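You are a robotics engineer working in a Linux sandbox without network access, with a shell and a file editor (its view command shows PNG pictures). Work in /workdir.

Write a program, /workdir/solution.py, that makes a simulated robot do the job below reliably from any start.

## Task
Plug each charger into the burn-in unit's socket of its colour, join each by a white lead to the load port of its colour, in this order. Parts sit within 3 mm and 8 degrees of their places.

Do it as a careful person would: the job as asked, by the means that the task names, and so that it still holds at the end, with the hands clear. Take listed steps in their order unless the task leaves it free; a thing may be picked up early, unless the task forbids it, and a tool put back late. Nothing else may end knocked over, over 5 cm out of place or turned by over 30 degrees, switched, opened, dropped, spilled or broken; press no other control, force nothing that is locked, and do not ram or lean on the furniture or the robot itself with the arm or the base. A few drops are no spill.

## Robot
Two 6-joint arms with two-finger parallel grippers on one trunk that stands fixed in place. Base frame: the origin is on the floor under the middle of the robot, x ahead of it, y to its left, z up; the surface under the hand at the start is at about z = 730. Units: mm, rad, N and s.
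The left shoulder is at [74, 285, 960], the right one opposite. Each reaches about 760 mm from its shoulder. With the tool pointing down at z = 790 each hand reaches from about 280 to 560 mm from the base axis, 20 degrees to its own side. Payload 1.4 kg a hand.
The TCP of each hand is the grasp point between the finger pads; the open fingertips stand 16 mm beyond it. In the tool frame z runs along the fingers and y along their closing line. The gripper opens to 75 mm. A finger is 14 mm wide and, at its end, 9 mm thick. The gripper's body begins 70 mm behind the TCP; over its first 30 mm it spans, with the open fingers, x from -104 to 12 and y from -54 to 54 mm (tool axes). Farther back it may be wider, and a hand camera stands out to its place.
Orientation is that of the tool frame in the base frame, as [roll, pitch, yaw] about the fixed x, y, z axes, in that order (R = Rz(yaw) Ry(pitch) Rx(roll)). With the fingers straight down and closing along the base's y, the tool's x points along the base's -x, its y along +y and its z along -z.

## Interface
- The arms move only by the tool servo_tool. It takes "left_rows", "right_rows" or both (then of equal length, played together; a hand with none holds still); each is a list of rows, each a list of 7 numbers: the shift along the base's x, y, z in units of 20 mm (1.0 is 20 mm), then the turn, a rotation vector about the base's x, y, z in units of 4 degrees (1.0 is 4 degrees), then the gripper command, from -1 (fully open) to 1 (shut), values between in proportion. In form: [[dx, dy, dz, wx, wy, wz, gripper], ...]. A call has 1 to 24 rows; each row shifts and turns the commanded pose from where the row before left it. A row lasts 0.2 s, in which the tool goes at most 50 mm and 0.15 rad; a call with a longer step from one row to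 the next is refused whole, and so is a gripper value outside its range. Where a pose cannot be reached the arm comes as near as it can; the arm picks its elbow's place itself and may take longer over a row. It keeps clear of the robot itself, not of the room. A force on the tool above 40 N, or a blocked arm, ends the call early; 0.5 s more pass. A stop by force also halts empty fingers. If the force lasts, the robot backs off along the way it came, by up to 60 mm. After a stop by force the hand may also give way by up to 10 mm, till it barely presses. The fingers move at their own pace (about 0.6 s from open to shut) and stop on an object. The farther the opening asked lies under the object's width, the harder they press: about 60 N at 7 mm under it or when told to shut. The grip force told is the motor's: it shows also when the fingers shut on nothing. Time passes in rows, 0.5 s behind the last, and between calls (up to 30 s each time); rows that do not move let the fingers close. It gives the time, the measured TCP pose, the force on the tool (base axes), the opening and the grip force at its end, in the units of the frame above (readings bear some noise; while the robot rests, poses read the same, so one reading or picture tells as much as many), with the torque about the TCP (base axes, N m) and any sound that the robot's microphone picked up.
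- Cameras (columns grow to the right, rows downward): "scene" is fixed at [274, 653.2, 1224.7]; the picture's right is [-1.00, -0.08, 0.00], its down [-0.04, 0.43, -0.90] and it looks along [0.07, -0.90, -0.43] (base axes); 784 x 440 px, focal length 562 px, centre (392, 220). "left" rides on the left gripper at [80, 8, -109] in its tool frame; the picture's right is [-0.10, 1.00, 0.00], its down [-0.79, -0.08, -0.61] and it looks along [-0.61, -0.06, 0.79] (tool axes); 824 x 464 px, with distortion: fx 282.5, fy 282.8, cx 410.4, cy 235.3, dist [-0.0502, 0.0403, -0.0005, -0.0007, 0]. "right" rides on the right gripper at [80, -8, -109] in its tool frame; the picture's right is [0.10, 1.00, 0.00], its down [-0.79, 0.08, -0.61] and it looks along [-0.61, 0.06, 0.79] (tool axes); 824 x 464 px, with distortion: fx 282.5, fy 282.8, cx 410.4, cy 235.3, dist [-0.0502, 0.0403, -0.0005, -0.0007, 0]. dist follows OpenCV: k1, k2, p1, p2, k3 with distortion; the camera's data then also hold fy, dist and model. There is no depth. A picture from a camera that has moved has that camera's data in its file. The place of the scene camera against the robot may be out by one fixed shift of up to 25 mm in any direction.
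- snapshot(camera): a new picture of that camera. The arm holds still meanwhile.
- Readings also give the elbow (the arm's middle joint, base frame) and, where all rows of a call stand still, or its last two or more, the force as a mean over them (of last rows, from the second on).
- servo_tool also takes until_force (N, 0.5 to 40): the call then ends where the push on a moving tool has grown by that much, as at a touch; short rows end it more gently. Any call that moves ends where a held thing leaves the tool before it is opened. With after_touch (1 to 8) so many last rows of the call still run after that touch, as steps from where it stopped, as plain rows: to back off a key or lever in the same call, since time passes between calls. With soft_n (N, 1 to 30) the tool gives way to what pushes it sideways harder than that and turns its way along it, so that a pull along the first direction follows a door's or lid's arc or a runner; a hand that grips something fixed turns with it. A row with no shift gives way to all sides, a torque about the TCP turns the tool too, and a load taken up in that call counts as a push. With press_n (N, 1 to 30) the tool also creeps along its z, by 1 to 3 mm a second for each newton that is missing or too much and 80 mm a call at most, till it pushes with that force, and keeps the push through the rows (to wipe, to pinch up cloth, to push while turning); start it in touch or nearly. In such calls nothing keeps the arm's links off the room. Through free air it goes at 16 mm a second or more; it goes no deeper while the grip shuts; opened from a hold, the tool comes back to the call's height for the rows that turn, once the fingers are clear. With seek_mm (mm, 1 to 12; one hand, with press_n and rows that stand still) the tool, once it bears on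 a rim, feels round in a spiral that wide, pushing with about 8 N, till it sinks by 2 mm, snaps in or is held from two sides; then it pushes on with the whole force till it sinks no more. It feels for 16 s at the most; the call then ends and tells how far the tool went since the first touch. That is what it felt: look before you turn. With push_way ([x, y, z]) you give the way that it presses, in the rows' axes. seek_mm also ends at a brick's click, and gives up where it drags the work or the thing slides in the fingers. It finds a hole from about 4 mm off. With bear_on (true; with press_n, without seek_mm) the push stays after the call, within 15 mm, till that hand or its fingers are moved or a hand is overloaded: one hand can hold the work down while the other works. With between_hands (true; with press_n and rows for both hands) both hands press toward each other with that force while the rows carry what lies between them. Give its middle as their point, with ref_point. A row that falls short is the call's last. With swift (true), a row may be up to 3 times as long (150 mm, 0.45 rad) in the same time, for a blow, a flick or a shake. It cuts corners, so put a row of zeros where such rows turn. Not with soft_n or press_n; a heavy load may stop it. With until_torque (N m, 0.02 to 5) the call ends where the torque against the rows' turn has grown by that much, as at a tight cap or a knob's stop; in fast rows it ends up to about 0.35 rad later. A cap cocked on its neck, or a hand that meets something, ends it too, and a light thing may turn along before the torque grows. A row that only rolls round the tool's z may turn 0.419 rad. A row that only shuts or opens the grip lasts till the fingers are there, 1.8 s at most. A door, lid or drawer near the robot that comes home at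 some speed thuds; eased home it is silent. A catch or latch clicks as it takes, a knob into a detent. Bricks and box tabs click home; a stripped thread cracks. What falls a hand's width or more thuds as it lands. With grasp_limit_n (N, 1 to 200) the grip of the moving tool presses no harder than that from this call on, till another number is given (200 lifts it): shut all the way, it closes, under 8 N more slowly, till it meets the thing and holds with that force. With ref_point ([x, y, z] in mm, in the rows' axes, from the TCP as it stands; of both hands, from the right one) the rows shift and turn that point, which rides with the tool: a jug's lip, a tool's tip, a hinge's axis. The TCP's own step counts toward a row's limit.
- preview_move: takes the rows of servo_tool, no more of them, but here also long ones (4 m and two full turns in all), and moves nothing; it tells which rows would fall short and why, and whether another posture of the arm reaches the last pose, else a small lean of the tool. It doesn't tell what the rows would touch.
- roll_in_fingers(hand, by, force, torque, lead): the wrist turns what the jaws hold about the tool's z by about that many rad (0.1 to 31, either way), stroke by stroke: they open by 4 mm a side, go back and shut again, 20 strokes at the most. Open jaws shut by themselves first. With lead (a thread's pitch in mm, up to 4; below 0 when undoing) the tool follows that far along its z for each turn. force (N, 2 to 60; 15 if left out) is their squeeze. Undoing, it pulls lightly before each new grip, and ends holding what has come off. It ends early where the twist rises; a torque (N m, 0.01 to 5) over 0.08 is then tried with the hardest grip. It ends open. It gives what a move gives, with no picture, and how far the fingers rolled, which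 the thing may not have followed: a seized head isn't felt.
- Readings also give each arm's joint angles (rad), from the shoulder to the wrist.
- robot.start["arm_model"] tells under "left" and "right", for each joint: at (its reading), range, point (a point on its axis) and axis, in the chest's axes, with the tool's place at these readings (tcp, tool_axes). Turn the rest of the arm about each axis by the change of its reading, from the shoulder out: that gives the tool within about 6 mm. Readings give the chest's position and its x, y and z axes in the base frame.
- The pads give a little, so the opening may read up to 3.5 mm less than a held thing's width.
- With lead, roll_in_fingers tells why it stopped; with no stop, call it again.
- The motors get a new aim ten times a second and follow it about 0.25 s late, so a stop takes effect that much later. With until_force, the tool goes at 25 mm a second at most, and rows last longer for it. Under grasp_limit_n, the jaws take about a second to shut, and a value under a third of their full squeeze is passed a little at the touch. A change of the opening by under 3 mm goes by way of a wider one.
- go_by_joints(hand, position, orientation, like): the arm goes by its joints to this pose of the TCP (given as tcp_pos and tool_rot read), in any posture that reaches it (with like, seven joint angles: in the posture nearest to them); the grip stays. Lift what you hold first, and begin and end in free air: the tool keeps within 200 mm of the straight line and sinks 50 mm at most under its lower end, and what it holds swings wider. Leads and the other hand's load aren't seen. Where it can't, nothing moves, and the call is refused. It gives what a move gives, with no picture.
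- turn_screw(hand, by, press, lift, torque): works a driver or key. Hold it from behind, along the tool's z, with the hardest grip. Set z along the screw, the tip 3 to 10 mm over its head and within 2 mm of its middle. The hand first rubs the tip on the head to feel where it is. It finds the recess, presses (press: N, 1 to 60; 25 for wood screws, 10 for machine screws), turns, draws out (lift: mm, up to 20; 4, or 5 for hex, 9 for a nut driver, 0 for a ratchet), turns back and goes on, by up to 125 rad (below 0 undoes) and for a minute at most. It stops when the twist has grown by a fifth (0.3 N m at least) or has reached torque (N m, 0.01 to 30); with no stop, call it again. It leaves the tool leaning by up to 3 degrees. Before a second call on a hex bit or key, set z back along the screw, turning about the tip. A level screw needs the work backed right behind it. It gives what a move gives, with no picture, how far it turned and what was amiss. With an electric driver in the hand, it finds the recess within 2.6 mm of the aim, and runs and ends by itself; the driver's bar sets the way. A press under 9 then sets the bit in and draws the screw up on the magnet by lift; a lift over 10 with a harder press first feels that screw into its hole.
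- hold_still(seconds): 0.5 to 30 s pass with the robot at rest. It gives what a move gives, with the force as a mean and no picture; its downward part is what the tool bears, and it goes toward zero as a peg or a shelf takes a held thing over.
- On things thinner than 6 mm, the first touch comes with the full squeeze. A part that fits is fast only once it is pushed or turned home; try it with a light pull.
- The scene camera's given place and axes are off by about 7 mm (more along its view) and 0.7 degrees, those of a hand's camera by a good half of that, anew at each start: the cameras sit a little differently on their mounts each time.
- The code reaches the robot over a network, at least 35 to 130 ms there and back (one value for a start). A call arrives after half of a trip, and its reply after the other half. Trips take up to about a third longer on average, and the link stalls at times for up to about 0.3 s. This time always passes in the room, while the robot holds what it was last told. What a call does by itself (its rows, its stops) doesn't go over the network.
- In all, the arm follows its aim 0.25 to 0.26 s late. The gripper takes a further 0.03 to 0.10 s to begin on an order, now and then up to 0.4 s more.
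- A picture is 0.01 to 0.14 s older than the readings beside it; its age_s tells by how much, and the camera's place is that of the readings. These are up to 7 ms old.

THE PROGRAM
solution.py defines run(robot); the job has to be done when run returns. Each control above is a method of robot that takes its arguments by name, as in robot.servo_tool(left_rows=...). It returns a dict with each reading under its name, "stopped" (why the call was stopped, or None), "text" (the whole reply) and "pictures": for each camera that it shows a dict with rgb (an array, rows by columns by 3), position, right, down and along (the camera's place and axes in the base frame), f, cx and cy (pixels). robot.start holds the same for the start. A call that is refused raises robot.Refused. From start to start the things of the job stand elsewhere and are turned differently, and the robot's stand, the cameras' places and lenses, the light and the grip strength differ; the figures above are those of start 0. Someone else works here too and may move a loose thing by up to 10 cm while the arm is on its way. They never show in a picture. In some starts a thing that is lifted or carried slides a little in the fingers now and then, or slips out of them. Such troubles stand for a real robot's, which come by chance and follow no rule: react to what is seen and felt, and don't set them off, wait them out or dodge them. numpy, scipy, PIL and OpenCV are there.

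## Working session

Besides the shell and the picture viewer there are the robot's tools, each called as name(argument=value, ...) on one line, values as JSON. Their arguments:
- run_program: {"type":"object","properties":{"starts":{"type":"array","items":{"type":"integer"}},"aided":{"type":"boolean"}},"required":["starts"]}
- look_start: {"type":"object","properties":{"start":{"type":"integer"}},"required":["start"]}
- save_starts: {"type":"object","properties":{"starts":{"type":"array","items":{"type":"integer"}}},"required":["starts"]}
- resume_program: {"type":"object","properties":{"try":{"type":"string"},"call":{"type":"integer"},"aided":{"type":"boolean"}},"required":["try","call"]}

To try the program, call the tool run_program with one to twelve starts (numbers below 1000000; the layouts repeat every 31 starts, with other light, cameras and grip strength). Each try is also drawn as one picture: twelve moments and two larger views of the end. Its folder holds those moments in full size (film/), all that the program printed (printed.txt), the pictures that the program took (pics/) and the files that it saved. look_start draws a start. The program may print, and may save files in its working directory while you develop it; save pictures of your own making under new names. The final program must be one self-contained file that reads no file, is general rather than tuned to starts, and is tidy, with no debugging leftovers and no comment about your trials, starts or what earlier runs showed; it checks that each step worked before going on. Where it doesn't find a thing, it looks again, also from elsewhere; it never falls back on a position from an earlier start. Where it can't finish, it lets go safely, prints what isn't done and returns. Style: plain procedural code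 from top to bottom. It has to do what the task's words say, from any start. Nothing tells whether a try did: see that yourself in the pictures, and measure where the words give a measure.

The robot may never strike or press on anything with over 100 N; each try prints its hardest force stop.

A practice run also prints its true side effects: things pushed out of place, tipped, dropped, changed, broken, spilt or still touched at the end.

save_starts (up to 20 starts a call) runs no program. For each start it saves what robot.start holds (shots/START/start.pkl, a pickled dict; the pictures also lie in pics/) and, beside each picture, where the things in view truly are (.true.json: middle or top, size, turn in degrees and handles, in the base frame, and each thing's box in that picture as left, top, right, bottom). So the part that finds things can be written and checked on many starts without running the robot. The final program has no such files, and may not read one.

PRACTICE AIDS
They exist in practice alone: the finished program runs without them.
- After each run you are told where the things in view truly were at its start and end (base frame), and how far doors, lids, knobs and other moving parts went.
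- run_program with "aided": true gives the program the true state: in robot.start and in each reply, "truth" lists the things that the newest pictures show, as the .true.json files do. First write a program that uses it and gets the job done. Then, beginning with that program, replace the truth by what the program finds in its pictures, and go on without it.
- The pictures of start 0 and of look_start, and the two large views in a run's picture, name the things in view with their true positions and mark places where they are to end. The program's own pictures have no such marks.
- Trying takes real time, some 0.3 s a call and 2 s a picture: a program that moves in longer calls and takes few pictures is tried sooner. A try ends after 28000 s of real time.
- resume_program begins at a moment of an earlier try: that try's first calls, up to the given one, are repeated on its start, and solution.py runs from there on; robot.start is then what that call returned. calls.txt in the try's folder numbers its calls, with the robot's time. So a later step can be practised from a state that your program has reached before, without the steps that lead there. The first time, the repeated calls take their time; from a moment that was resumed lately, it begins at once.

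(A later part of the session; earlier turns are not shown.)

run_program(starts=[50,20,21,22,23,24,25,26,27,28,29,30], aided=false)

```text
start 50: the program ran to its end; ended at 1382 s after 667 calls; force stops 0; side effects: none; picture: runs/022_start50/film.png
truly, at the start (base frame, mm): yellow charger middle [507.0, -91.0, 740.0], turned -95.0 degrees; blue charger middle [488.0, -331.0, 740.0], turned -123.0 degrees; orange charger middle [508.0, 43.0, 740.0], turned -103.0 degrees; purple charger middle [501.0, -26.0, 740.0], turned -90.0 degrees; pink charger middle [499.0, -254.0, 740.0], turned -98.0 degrees; white lead middle [363.0, 139.0, 732.0]; wide usb plug middle [446.0, 123.0, 735.0], turned -125.0 degrees; narrow usb plug middle [421.0, 90.0, 735.0], turned -125.0 degrees; white lead middle [323.0, -7.0, 733.0]; wide usb plug middle [401.0, 20.0, 735.0], turned -86.0 degrees; narrow usb plug middle [403.0, -22.0, 735.0], turned -86.0 degrees; white lead middle [335.0, -110.0, 733.0]; wide usb plug middle [417.0, -111.0, 735.0], turned -106.0 degrees; narrow usb plug middle [405.0, -151.0, 735.0], turned -106.0 degrees; white lead middle [312.0, -219.0, 733.0]; wide usb plug middle [394.0, -222.0, 735.0], turned -108.0 degrees
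truly, at the end (base frame, mm): yellow charger middle [556.0, 96.0, 757.0], turned -90.0 degrees; blue charger middle [556.0, -8.0, 757.0], turned -90.0 degrees; orange charger middle [556.0, -112.0, 757.0], turned -89.0 degrees; purple charger middle [556.0, -216.0, 757.0], turned -90.0 degrees; pink charger middle [556.0, -320.0, 757.0], turned -89.0 degrees; white lead middle [490.0, 37.0, 746.0]; wide usb plug middle [512.0, 96.0, 756.0], turned -89.0 degrees; narrow usb plug middle [555.0, 48.0, 757.0], turned -90.0 degrees; white lead middle [462.0, -51.0, 744.0]; wide usb plug middle [512.0, -7.0, 756.0], turned -91.0 degrees; narrow usb plug middle [555.0, -56.0, 757.0], turned -90.0 degrees; white lead middle [460.0, -153.0, 746.0]; wide usb plug middle [512.0, -113.0, 758.0], turned -89.0 degrees; narrow usb plug middle [555.0, -160.0, 758.0], turned -90.0 degrees; white lead middle [460.0, -256.0, 745.0]; wide usb plug middle [512.0, -216.0, 757.0], turned -90.0 degrees
All five chargers are plugged in and joined to their load ports.

start 20: the program ran to its end; ended at 1338 s after 658 calls; force stops 0; side effects: none; picture: runs/022_start20/film.png
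truly, at the start (base frame, mm): yellow charger middle [503.0, -93.0, 740.0], turned -81.0 degrees; blue charger middle [487.0, -297.0, 740.0], turned -101.0 degrees; orange charger middle [518.0, 79.0, 740.0], turned -106.0 degrees; purple charger middle [497.0, -21.0, 740.0], turned -94.0 degrees; pink charger middle [509.0, -232.0, 740.0], turned -97.0 degrees; white lead middle [329.0, 64.0, 733.0]; wide usb plug middle [401.0, 104.0, 735.0], turned -76.0 degrees; narrow usb plug middle [410.0, 63.0, 735.0], turned -76.0 degrees; white lead middle [331.0, -65.0, 734.0]; wide usb plug middle [397.0, -15.0, 735.0], turned -68.0 degrees; narrow usb plug middle [410.0, -55.0, 735.0], turned -69.0 degrees; white lead middle [292.0, -116.0, 733.0]; wide usb plug middle [371.0, -108.0, 736.0], turned -101.0 degrees; narrow usb plug middle [368.0, -146.0, 735.0], turned -98.0 degrees; white lead middle [291.0, -226.0, 733.0]; wide usb plug middle [373.0, -221.0, 735.0], turned -102.0 degrees
truly, at the end (base frame, mm): yellow charger middle [555.0, 96.0, 757.0], turned -90.0 degrees; blue charger middle [556.0, -8.0, 757.0], turned -90.0 degrees; orange charger middle [556.0, -112.0, 757.0], turned -90.0 degrees; purple charger middle [556.0, -216.0, 757.0], turned -90.0 degrees; pink charger middle [556.0, -320.0, 757.0], turned -90.0 degrees; white lead middle [460.0, 60.0, 745.0]; wide usb plug middle [512.0, 96.0, 758.0], turned -91.0 degrees; narrow usb plug middle [555.0, 48.0, 757.0], turned -90.0 degrees; white lead middle [460.0, -46.0, 745.0]; wide usb plug middle [512.0, -7.0, 756.0], turned -92.0 degrees; narrow usb plug middle [555.0, -56.0, 757.0], turned -90.0 degrees; white lead middle [459.0, -148.0, 745.0]; wide usb plug middle [512.0, -112.0,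 759.0], turned -90.0 degrees; narrow usb plug middle [555.0, -160.0, 757.0], turned -90.0 degrees; white lead middle [459.0, -253.0, 744.0]; wide usb plug middle [512.0, -216.0, 756.0], turned -90.0 degrees
All five chargers are plugged in and joined to their load ports.

start 21: the program ran to its end; ended at 1303 s after 641 calls; force stops 0; side effects: none; picture: runs/022_start21/film.png
truly, at the start (base frame, mm): yellow charger middle [515.0, -119.0, 740.0], turned -75.0 degrees; blue charger middle [512.0, -341.0, 740.0], turned -83.0 degrees; orange charger middle [510.0, 74.0, 740.0], turned -93.0 degrees; purple charger middle [496.0, -29.0, 740.0], turned -108.0 degrees; pink charger middle [507.0, -259.0, 740.0], turned -98.0 degrees; white lead middle [436.0, 174.0, 733.0]; wide usb plug middle [517.0, 198.0, 735.0], turned -109.0 degrees; narrow usb plug middle [502.0, 158.0, 735.0], turned -109.0 degrees; white lead middle [334.0, 8.0, 733.0]; wide usb plug middle [413.0, -13.0, 735.0], turned -120.0 degrees; narrow usb plug middle [391.0, -49.0, 735.0], turned -120.0 degrees; white lead middle [316.0, -159.0, 733.0]; wide usb plug middle [377.0, -104.0, 735.0], turned -63.0 degrees; narrow usb plug middle [395.0, -142.0, 735.0], turned -63.0 degrees; white lead middle [313.0, -280.0, 733.0]; wide usb plug middle [381.0, -233.0, 735.0], turned -70.0 degrees
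truly, at the end (base frame, mm): yellow charger middle [556.0, 96.0, 757.0], turned -90.0 degrees; blue charger middle [555.0, -8.0, 757.0], turned -91.0 degrees; orange charger middle [556.0, -112.0, 757.0], turned -90.0 degrees; purple charger middle [556.0, -216.0, 757.0], turned -90.0 degrees; pink charger middle [556.0, -320.0, 757.0], turned -90.0 degrees; white lead middle [476.0, 37.0, 745.0]; wide usb plug middle [512.0, 97.0, 758.0], turned -90.0 degrees; narrow usb plug middle [555.0, 48.0, 757.0], turned -90.0 degrees; white lead middle [460.0, -47.0, 745.0]; wide usb plug middle [512.0, -7.0, 757.0], turned -91.0 degrees; narrow usb plug middle [555.0, -56.0, 757.0], turned -90.0 degrees; white lead middle [461.0, -151.0, 746.0]; wide usb plug middle [512.0, -112.0, 758.0], turned -90.0 degrees; narrow usb plug middle [555.0, -160.0, 757.0], turned -90.0 degrees; white lead middle [460.0, -256.0, 748.0]; wide usb plug middle [512.0, -216.0, 758.0], turned -90.0 degrees
All five chargers are plugged in and joined to their load ports.

start 22: the program ran to its end; ended at 1208 s after 618 calls; force stops 0; side effects: none; picture: runs/022_start22/film.png
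truly, at the start (base frame, mm): yellow charger middle [513.0, -134.0, 740.0], turned -78.0 degrees; blue charger middle [512.0, -333.0, 740.0], turned -98.0 degrees; orange charger middle [481.0, 51.0, 740.0], turned -85.0 degrees; purple charger middle [487.0, -52.0, 740.0], turned -110.0 degrees; pink charger middle [500.0, -257.0, 740.0], turned -111.0 degrees; white lead middle [332.0, 62.0, 733.0]; wide usb plug middle [410.0, 87.0, 735.0], turned -88.0 degrees; narrow usb plug middle [411.0, 45.0, 735.0], turned -88.0 degrees; white lead middle [290.0, -54.0, 733.0]; wide usb plug middle [364.0, -17.0, 735.0], turned -78.0 degrees; narrow usb plug middle [371.0, -58.0, 735.0], turned -78.0 degrees; white lead middle [322.0, -140.0, 733.0]; wide usb plug middle [399.0, -111.0, 735.0], turned -85.0 degrees; narrow usb plug middle [401.0, -153.0, 735.0], turned -85.0 degrees; white lead middle [335.0, -287.0, 733.0]; wide usb plug middle [391.0, -226.0, 735.0], turned -58.0 degrees
truly, at the end (base frame, mm): yellow charger middle [556.0, 96.0, 757.0], turned -90.0 degrees; blue charger middle [555.0, -8.0, 757.0], turned -91.0 degrees; orange charger middle [556.0, -112.0, 758.0], turned -90.0 degrees; purple charger middle [556.0, -216.0, 757.0], turned -90.0 degrees; pink charger middle [556.0, -320.0, 757.0], turned -90.0 degrees; white lead middle [460.0, 61.0, 745.0]; wide usb plug middle [512.0, 96.0, 758.0], turned -91.0 degrees; narrow usb plug middle [555.0, 48.0, 757.0], turned -89.0 degrees; white lead middle [460.0, -45.0, 745.0]; wide usb plug middle [511.0, -7.0, 758.0], turned -91.0 degrees; narrow usb plug middle [555.0, -56.0, 757.0], turned -90.0 degrees; white lead middle [460.0, -151.0, 747.0]; wide usb plug middle [511.0, -112.0, 759.0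], turned -90.0 degrees; narrow usb plug middle [555.0, -160.0, 757.0], turned -90.0 degrees; white lead middle [461.0, -256.0, 745.0]; wide usb plug middle [512.0, -216.0, 758.0], turned -90.0 degrees
All five chargers are plugged in and joined to their load ports.

start 23: the program ran to its end; ended at 1384 s after 638 calls; force stops 0; side effects: none; picture: runs/022_start23/film.png
truly, at the start (base frame, mm): yellow charger middle [482.0, -116.0, 740.0], turned -87.0 degrees; blue charger middle [485.0, -311.0, 740.0], turned -108.0 degrees; orange charger middle [513.0, 75.0, 740.0], turned -86.0 degrees; purple charger middle [516.0, -23.0, 740.0], turned -81.0 degrees; pink charger middle [504.0, -237.0, 740.0], turned -106.0 degrees; white lead middle [317.0, 80.0, 733.0]; wide usb plug middle [398.0, 95.0, 735.0], turned -95.0 degrees; narrow usb plug middle [393.0, 53.0, 735.0], turned -95.0 degrees; white lead middle [304.0, -49.0, 733.0]; wide usb plug middle [380.0, -17.0, 735.0], turned -82.0 degrees; narrow usb plug middle [385.0, -58.0, 735.0], turned -82.0 degrees; white lead middle [298.0, -176.0, 733.0]; wide usb plug middle [362.0, -124.0, 735.0], turned -66.0 degrees; narrow usb plug middle [378.0, -163.0, 735.0], turned -66.0 degrees; white lead middle [311.0, -268.0, 733.0]; wide usb plug middle [387.0, -236.0, 735.0], turned -82.0 degrees
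truly, at the end (base frame, mm): yellow charger middle [556.0, 96.0, 757.0], turned -90.0 degrees; blue charger middle [556.0, -8.0, 758.0], turned -90.0 degrees; orange charger middle [556.0, -112.0, 757.0], turned -91.0 degrees; purple charger middle [556.0, -216.0, 757.0], turned -90.0 degrees; pink charger middle [556.0, -320.0, 757.0], turned -90.0 degrees; white lead middle [460.0, 58.0, 745.0]; wide usb plug middle [512.0, 96.0, 758.0], turned -91.0 degrees; narrow usb plug middle [555.0, 48.0, 757.0], turned -90.0 degrees; white lead middle [460.0, -48.0, 745.0]; wide usb plug middle [511.0, -8.0, 758.0], turned -89.0 degrees; narrow usb plug middle [555.0, -56.0, 757.0], turned -90.0 degrees; white lead middle [461.0, -151.0, 745.0]; wide usb plug middle [512.0, -111.0, 757.0], turned -90.0 degrees; narrow usb plug middle [555.0, -160.0, 757.0], turned -90.0 degrees; white lead middle [460.0, -256.0, 746.0]; wide usb plug middle [512.0, -216.0, 757.0], turned -90.0 degrees
All five chargers are plugged in and joined to their load ports.

start 24: the program ran to its end; ended at 1371 s after 653 calls; force stops 0; side effects: none; picture: runs/022_start24/film.png
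truly, at the start (base frame, mm): yellow charger middle [488.0, -99.0, 740.0], turned -76.0 degrees; blue charger middle [520.0, -328.0, 740.0], turned -83.0 degrees; orange charger middle [510.0, 60.0, 740.0], turned -81.0 degrees; purple charger middle [520.0, -14.0, 740.0], turned -93.0 degrees; pink charger middle [490.0, -225.0, 740.0], turned -61.0 degrees; white lead middle [308.0, 61.0, 733.0]; wide usb plug middle [384.0, 92.0, 735.0], turned -83.0 degrees; narrow usb plug middle [388.0, 50.0, 735.0], turned -83.0 degrees; white lead middle [287.0, -24.0, 733.0]; wide usb plug middle [369.0, -22.0, 735.0], turned -104.0 degrees; narrow usb plug middle [358.0, -63.0, 735.0], turned -104.0 degrees; white lead middle [312.0, -118.0, 733.0]; wide usb plug middle [393.0, -104.0, 735.0], turned -96.0 degrees; narrow usb plug middle [388.0, -146.0, 735.0], turned -96.0 degrees; white lead middle [304.0, -200.0, 733.0]; wide usb plug middle [386.0, -209.0, 735.0], turned -112.0 degrees
truly, at the end (base frame, mm): yellow charger middle [556.0, 96.0, 757.0], turned -90.0 degrees; blue charger middle [556.0, -8.0, 757.0], turned -90.0 degrees; orange charger middle [556.0, -112.0, 757.0], turned -90.0 degrees; purple charger middle [556.0, -216.0, 757.0], turned -89.0 degrees; pink charger middle [555.0, -320.0, 757.0], turned -90.0 degrees; white lead middle [459.0, 58.0, 745.0]; wide usb plug middle [512.0, 97.0, 758.0], turned -91.0 degrees; narrow usb plug middle [554.0, 48.0, 757.0], turned -89.0 degrees; white lead middle [460.0, -45.0, 745.0]; wide usb plug middle [512.0, -7.0, 757.0], turned -90.0 degrees; narrow usb plug middle [555.0, -56.0, 758.0], turned -90.0 degrees; white lead middle [461.0, -152.0, 746.0]; wide usb plug middle [512.0, -113.0, 759.0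], turned -89.0 degrees; narrow usb plug middle [555.0, -160.0, 757.0], turned -90.0 degrees; white lead middle [459.0, -253.0, 745.0]; wide usb plug middle [512.0, -217.0, 757.0], turned -89.0 degrees
All five chargers are plugged in and joined to their load ports.

start 25: the program ran to its end; ended at 1224 s after 582 calls; force stops 0; side effects: none; picture: runs/022_start25/film.png
truly, at the start (base frame, mm): yellow charger middle [515.0, -135.0, 740.0], turned -88.0 degrees; blue charger middle [509.0, -309.0, 740.0], turned -89.0 degrees; orange charger middle [482.0, 53.0, 740.0], turned -88.0 degrees; purple charger middle [509.0, -56.0, 740.0], turned -96.0 degrees; pink charger middle [505.0, -243.0, 740.0], turned -81.0 degrees; white lead middle [302.0, 133.0, 733.0]; wide usb plug middle [384.0, 136.0, 735.0], turned -103.0 degrees; narrow usb plug middle [374.0, 96.0, 735.0], turned -103.0 degrees; white lead middle [318.0, 39.0, 733.0]; wide usb plug middle [398.0, 23.0, 735.0], turned -117.0 degrees; narrow usb plug middle [379.0, -14.0, 735.0], turned -117.0 degrees; white lead middle [335.0, -148.0, 733.0]; wide usb plug middle [394.0, -91.0, 735.0], turned -61.0 degrees; narrow usb plug middle [413.0, -128.0, 735.0], turned -61.0 degrees; white lead middle [312.0, -259.0, 733.0]; wide usb plug middle [391.0, -235.0, 735.0], turned -88.0 degrees
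truly, at the end (base frame, mm): yellow charger middle [556.0, 96.0, 758.0], turned -90.0 degrees; blue charger middle [556.0, -8.0, 757.0], turned -91.0 degrees; orange charger middle [556.0, -112.0, 757.0], turned -90.0 degrees; purple charger middle [556.0, -216.0, 757.0], turned -90.0 degrees; pink charger middle [556.0, -320.0, 757.0], turned -90.0 degrees; white lead middle [464.0, 50.0, 745.0]; wide usb plug middle [512.0, 96.0, 759.0], turned -91.0 degrees; narrow usb plug middle [555.0, 48.0, 757.0], turned -90.0 degrees; white lead middle [460.0, -46.0, 745.0]; wide usb plug middle [512.0, -7.0, 757.0], turned -91.0 degrees; narrow usb plug middle [555.0, -56.0, 758.0], turned -90.0 degrees; white lead middle [460.0, -151.0, 746.0]; wide usb plug middle [512.0, -111.0, 758.0], turned -91.0 degrees; narrow usb plug middle [554.0, -160.0, 758.0], turned -90.0 degrees; white lead middle [461.0, -256.0, 747.0]; wide usb plug middle [512.0, -216.0, 757.0], turned -90.0 degrees
All five chargers are plugged in and joined to their load ports.

start 26: the program ran to its end; ended at 6308 s after 4074 calls; force stops 0; side effects: none; picture: runs/022_start26/film.png
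truly, at the start (base frame, mm): yellow charger middle [397.0, -144.0, 740.0], turned -110.0 degrees; blue charger middle [421.0, -297.0, 740.0], turned -92.0 degrees; orange charger middle [418.0, 88.0, 740.0], turned -101.0 degrees; purple charger middle [395.0, -67.0, 740.0], turned -94.0 degrees; pink charger middle [417.0, -211.0, 740.0], turned -81.0 degrees; white lead middle [211.0, 62.0, 733.0]; wide usb plug middle [289.0, 87.0, 735.0], turned -87.0 degrees; narrow usb plug middle [290.0, 45.0, 735.0], turned -87.0 degrees; white lead middle [241.0, -71.0, 733.0]; wide usb plug middle [298.0, -11.0, 735.0], turned -58.0 degrees; narrow usb plug middle [319.0, -47.0, 735.0], turned -58.0 degrees; white lead middle [195.0, -135.0, 733.0]; wide usb plug middle [277.0, -130.0, 735.0], turned -102.0 degrees; narrow usb plug middle [267.0, -171.0, 735.0], turned -102.0 degrees; white lead middle [226.0, -256.0, 733.0]; wide usb plug middle [303.0, -227.0, 735.0], turned -85.0 degrees
truly, at the end (base frame, mm): yellow charger middle [456.0, 96.0, 757.0], turned -91.0 degrees; blue charger middle [455.0, -8.0, 757.0], turned -90.0 degrees; orange charger middle [455.0, -112.0, 757.0], turned -90.0 degrees; purple charger middle [456.0, -216.0, 757.0], turned -90.0 degrees; pink charger middle [456.0, -320.0, 757.0], turned -89.0 degrees; white lead middle [211.0, 62.0, 733.0]; wide usb plug middle [289.0, 87.0, 735.0], turned -87.0 degrees; narrow usb plug middle [290.0, 45.0, 735.0], turned -87.0 degrees; white lead middle [241.0, -71.0, 733.0]; wide usb plug middle [298.0, -11.0, 735.0], turned -58.0 degrees; narrow usb plug middle [319.0, -47.0, 735.0], turned -58.0 degrees; white lead middle [195.0, -135.0, 733.0]; wide usb plug middle [277.0, -130.0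, 735.0], turned -102.0 degrees; narrow usb plug middle [267.0, -171.0, 735.0], turned -102.0 degrees; white lead middle [226.0, -256.0, 733.0]; wide usb plug middle [303.0, -227.0, 735.0], turned -85.0 degrees
Not done: the orange charger is not joined to its load port.
Not done: the yellow charger is not joined to its load port.
Not done: the blue charger is not joined to its load port.
Not done: the purple charger is not joined to its load port.
Not done: the pink charger is not joined to its load port.

start 27: the program ran to its end; ended at 1136 s after 548 calls; force stops 0; side effects: none; picture: runs/022_start27/film.png
truly, at the start (base frame, mm): yellow charger middle [467.0, -182.0, 740.0], turned -117.0 degrees; blue charger middle [450.0, -387.0, 740.0], turned -86.0 degrees; orange charger middle [440.0, -6.0, 740.0], turned -62.0 degrees; purple charger middle [461.0, -87.0, 740.0], turned -75.0 degrees; pink charger middle [464.0, -305.0, 740.0], turned -93.0 degrees; white lead middle [370.0, 109.0, 733.0]; wide usb plug middle [450.0, 125.0, 735.0], turned -94.0 degrees; narrow usb plug middle [446.0, 83.0, 735.0], turned -94.0 degrees; white lead middle [252.0, -52.0, 733.0]; wide usb plug middle [326.0, -16.0, 735.0], turned -80.0 degrees; narrow usb plug middle [333.0, -58.0, 735.0], turned -80.0 degrees; white lead middle [266.0, -186.0, 733.0]; wide usb plug middle [333.0, -138.0, 735.0], turned -69.0 degrees; narrow usb plug middle [347.0, -177.0, 735.0], turned -69.0 degrees; white lead middle [310.0, -297.0, 733.0]; wide usb plug middle [382.0, -257.0, 735.0], turned -76.0 degrees
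truly, at the end (base frame, mm): yellow charger middle [506.0, 46.0, 758.0], turned -90.0 degrees; blue charger middle [506.0, -58.0, 757.0], turned -91.0 degrees; orange charger middle [506.0, -162.0, 758.0], turned -91.0 degrees; purple charger middle [506.0, -266.0, 757.0], turned -91.0 degrees; pink charger middle [506.0, -370.0, 757.0], turned -90.0 degrees; white lead middle [412.0, 2.0, 745.0]; wide usb plug middle [462.0, 46.0, 758.0], turned -90.0 degrees; narrow usb plug middle [505.0, -2.0, 757.0], turned -89.0 degrees; white lead middle [412.0, -100.0, 745.0]; wide usb plug middle [462.0, -57.0, 758.0], turned -92.0 degrees; narrow usb plug middle [505.0, -106.0, 757.0], turned -90.0 degrees; white lead middle [412.0, -205.0, 746.0]; wide usb plug middle [462.0, -161.0, 759.0], turned -91.0 degrees; narrow usb plug middle [505.0, -210.0, 757.0], turned -90.0 degrees; white lead middle [411.0, -306.0, 744.0]; wide usb plug middle [462.0, -265.0, 756.0], turned -90.0 degrees
All five chargers are plugged in and joined to their load ports.

start 28: the program ran to its end; ended at 1198 s after 541 calls; force stops 0; side effects: none; picture: runs/022_start28/film.png
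truly, at the start (base frame, mm): yellow charger middle [493.0, -156.0, 740.0], turned -105.0 degrees; blue charger middle [513.0, -375.0, 740.0], turned -109.0 degrees; orange charger middle [503.0, 7.0, 740.0], turned -60.0 degrees; purple charger middle [519.0, -77.0, 740.0], turned -84.0 degrees; pink charger middle [498.0, -292.0, 740.0], turned -82.0 degrees; white lead middle [318.0, 91.0, 732.0]; wide usb plug middle [402.0, 91.0, 735.0], turned -112.0 degrees; narrow usb plug middle [385.0, 52.0, 735.0], turned -112.0 degrees; white lead middle [343.0, -90.0, 733.0]; wide usb plug middle [395.0, -26.0, 735.0], turned -54.0 degrees; narrow usb plug middle [418.0, -60.0, 735.0], turned -54.0 degrees; white lead middle [322.0, -165.0, 733.0]; wide usb plug middle [393.0, -124.0, 735.0], turned -75.0 degrees; narrow usb plug middle [403.0, -165.0, 735.0], turned -75.0 degrees; white lead middle [316.0, -329.0, 733.0]; wide usb plug middle [365.0, -263.0, 735.0], turned -52.0 degrees
truly, at the end (base frame, mm): yellow charger middle [556.0, 46.0, 757.0], turned -90.0 degrees; blue charger middle [556.0, -58.0, 758.0], turned -90.0 degrees; orange charger middle [555.0, -162.0, 758.0], turned -91.0 degrees; purple charger middle [556.0, -266.0, 757.0], turned -90.0 degrees; pink charger middle [555.0, -370.0, 757.0], turned -90.0 degrees; white lead middle [466.0, -2.0, 745.0]; wide usb plug middle [512.0, 46.0, 759.0], turned -92.0 degrees; narrow usb plug middle [555.0, -2.0, 757.0], turned -90.0 degrees; white lead middle [462.0, -101.0, 745.0]; wide usb plug middle [512.0, -58.0, 759.0], turned -91.0 degrees; narrow usb plug middle [555.0, -106.0, 757.0], turned -90.0 degrees; white lead middle [462.0, -204.0, 745.0]; wide usb plug middle [512.0, -161.0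, 759.0], turned -92.0 degrees; narrow usb plug middle [555.0, -210.0, 757.0], turned -90.0 degrees; white lead middle [460.0, -305.0, 747.0]; wide usb plug middle [512.0, -266.0, 758.0], turned -91.0 degrees
All five chargers are plugged in and joined to their load ports.

start 29: the program ran to its end; ended at 1129 s after 525 calls; force stops 0; side effects: none; picture: runs/022_start29/film.png
truly, at the start (base frame, mm): yellow charger middle [505.0, -127.0, 740.0], turned -107.0 degrees; blue charger middle [518.0, -339.0, 740.0], turned -77.0 degrees; orange charger middle [502.0, 74.0, 740.0], turned -65.0 degrees; purple charger middle [514.0, -20.0, 740.0], turned -99.0 degrees; pink charger middle [513.0, -251.0, 740.0], turned -90.0 degrees; white lead middle [428.0, 165.0, 733.0]; wide usb plug middle [512.0, 175.0, 735.0], turned -106.0 degrees; narrow usb plug middle [499.0, 135.0, 735.0], turned -106.0 degrees; white lead middle [337.0, 18.0, 733.0]; wide usb plug middle [417.0, 40.0, 735.0], turned -90.0 degrees; narrow usb plug middle [416.0, -2.0, 735.0], turned -90.0 degrees; white lead middle [303.0, -157.0, 733.0]; wide usb plug middle [364.0, -101.0, 735.0], turned -62.0 degrees; narrow usb plug middle [382.0, -139.0, 735.0], turned -62.0 degrees; white lead middle [307.0, -238.0, 733.0]; wide usb plug middle [389.0, -234.0, 735.0], turned -102.0 degrees
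truly, at the end (base frame, mm): yellow charger middle [556.0, 96.0, 757.0], turned -90.0 degrees; blue charger middle [555.0, -8.0, 758.0], turned -91.0 degrees; orange charger middle [556.0, -112.0, 757.0], turned -90.0 degrees; purple charger middle [556.0, -216.0, 757.0], turned -90.0 degrees; pink charger middle [556.0, -320.0, 757.0], turned -90.0 degrees; white lead middle [465.0, 48.0, 744.0]; wide usb plug middle [512.0, 97.0, 757.0], turned -91.0 degrees; narrow usb plug middle [555.0, 48.0, 757.0], turned -90.0 degrees; white lead middle [462.0, -50.0, 745.0]; wide usb plug middle [511.0, -6.0, 758.0], turned -92.0 degrees; narrow usb plug middle [555.0, -56.0, 757.0], turned -89.0 degrees; white lead middle [460.0, -151.0, 746.0]; wide usb plug middle [512.0, -112.0, 758.0], turned -90.0 degrees; narrow usb plug middle [555.0, -160.0, 757.0], turned -90.0 degrees; white lead middle [460.0, -256.0, 745.0]; wide usb plug middle [512.0, -216.0, 758.0], turned -89.0 degrees
All five chargers are plugged in and joined to their load ports.

start 30: the program ran to its end; ended at 5491 s after 1806 calls; force stops 0; side effects: none; picture: runs/022_start30/film.png
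truly, at the start (base frame, mm): yellow charger middle [450.0, -226.0, 740.0], turned -71.0 degrees; blue charger middle [457.0, -422.0, 740.0], turned -109.0 degrees; orange charger middle [444.0, -49.0, 740.0], turned -84.0 degrees; purple charger middle [463.0, -138.0, 740.0], turned -102.0 degrees; pink charger middle [461.0, -324.0, 740.0], turned -87.0 degrees; white lead middle [402.0, 62.0, 732.0]; wide usb plug middle [486.0, 67.0, 735.0], turned -111.0 degrees; narrow usb plug middle [470.0, 29.0, 735.0], turned -111.0 degrees; white lead middle [228.0, -136.0, 733.0]; wide usb plug middle [305.0, -105.0, 735.0], turned -84.0 degrees; narrow usb plug middle [308.0, -147.0, 735.0], turned -84.0 degrees; white lead middle [302.0, -123.0, 739.0]; wide usb plug middle [371.0, -82.0, 735.0], turned -74.0 degrees; narrow usb plug middle [382.0, -123.0, 735.0], turned -74.0 degrees; white lead middle [262.0, -255.0, 733.0]; wide usb plug middle [339.0, -227.0, 735.0], turned -85.0 degrees
truly, at the end (base frame, mm): yellow charger middle [506.0, -4.0, 757.0], turned -90.0 degrees; blue charger middle [506.0, -108.0, 757.0], turned -90.0 degrees; orange charger middle [505.0, -212.0, 757.0], turned -90.0 degrees; purple charger middle [505.0, -316.0, 757.0], turned -89.0 degrees; pink charger middle [506.0, -420.0, 757.0], turned -90.0 degrees; white lead middle [336.0, -9.0, 733.0]; wide usb plug middle [385.0, -21.0, 737.0], turned 129.0 degrees; narrow usb plug middle [427.0, -5.0, 735.0], turned 89.0 degrees; white lead middle [419.0, -192.0, 742.0]; wide usb plug middle [462.0, -108.0, 757.0], turned -89.0 degrees; narrow usb plug middle [505.0, -260.0, 756.0], turned -90.0 degrees; white lead middle [453.0, -25.0, 741.0]; wide usb plug middle [462.0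, -4.0, 758.0], turned -90.0 degrees; narrow usb plug middle [379.0, -84.0, 736.0], turned -73.0 degrees; white lead middle [413.0, -362.0, 745.0]; wide usb plug middle [462.0, -317.0, 757.0], turned -89.0 degrees
Not done: the orange charger is not joined to its load port.
Not done: the yellow charger is not joined to its load port.
Not done: the blue charger is not joined to its load port.
```

```bash
cd /workdir; awk '{print $4}' runs/022_start26/calls.txt | sort | uniq -c; sed -n '200,330p' runs/022_start26/calls.txt | awk '{printf "%s:%s ", $1, substr($4,1,4)}'; echo; ls runs/022_start26/pics | wc -l; cat runs/022_start26/pics/100_*.json | head -c 900
```

```text
   2023 preview_move
   1136 servo_tool
    915 snapshot
200:snap 201:serv 202:snap 203:serv 204:serv 205:serv 206:snap 207:serv 208:snap 209:serv 210:snap 211:serv 212:snap 213:serv 214:snap 215:serv 216:snap 217:serv 218:snap 219:serv 220:snap 221:serv 222:snap 223:serv 224:serv 225:serv 226:snap 227:serv 228:serv 229:snap 230:serv 231:snap 232:serv 233:prev 234:prev 235:prev 236:prev 237:prev 238:prev 239:prev 240:prev 241:prev 242:prev 243:prev 244:prev 245:serv 246:snap 247:serv 248:snap 249:serv 250:prev 251:prev 252:prev 253:prev 254:prev 255:prev 256:prev 257:prev 258:prev 259:prev 260:prev 261:prev 262:serv 263:snap 264:serv 265:snap 266:serv 267:snap 268:serv 269:snap 270:serv 271:snap 272:serv 273:prev 274:prev 275:prev 276:prev 277:prev 278:prev 279:prev 280:prev 281:prev 282:prev 283:prev 284:prev 285:serv 286:snap 287:serv 288:snap 289:serv 290:snap 291:serv 292:snap 293:serv 294:snap 295:serv 296:prev 297:prev 298:prev 299:prev 300:prev 301:prev 302:prev 303:prev 304:prev 305:prev 306:prev 307:prev 308:serv 309:snap 310:serv 311:snap 312:serv 313:snap 314:serv 315:snap 316:serv 317:snap 318:serv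 319:prev 320:prev 321:prev 322:prev 323:prev 324:prev 325:prev 326:prev 327:serv 328:snap 329:serv 330:snap 
1836cat: 'runs/022_start26/pics/100_*.json': No such file or directory
```

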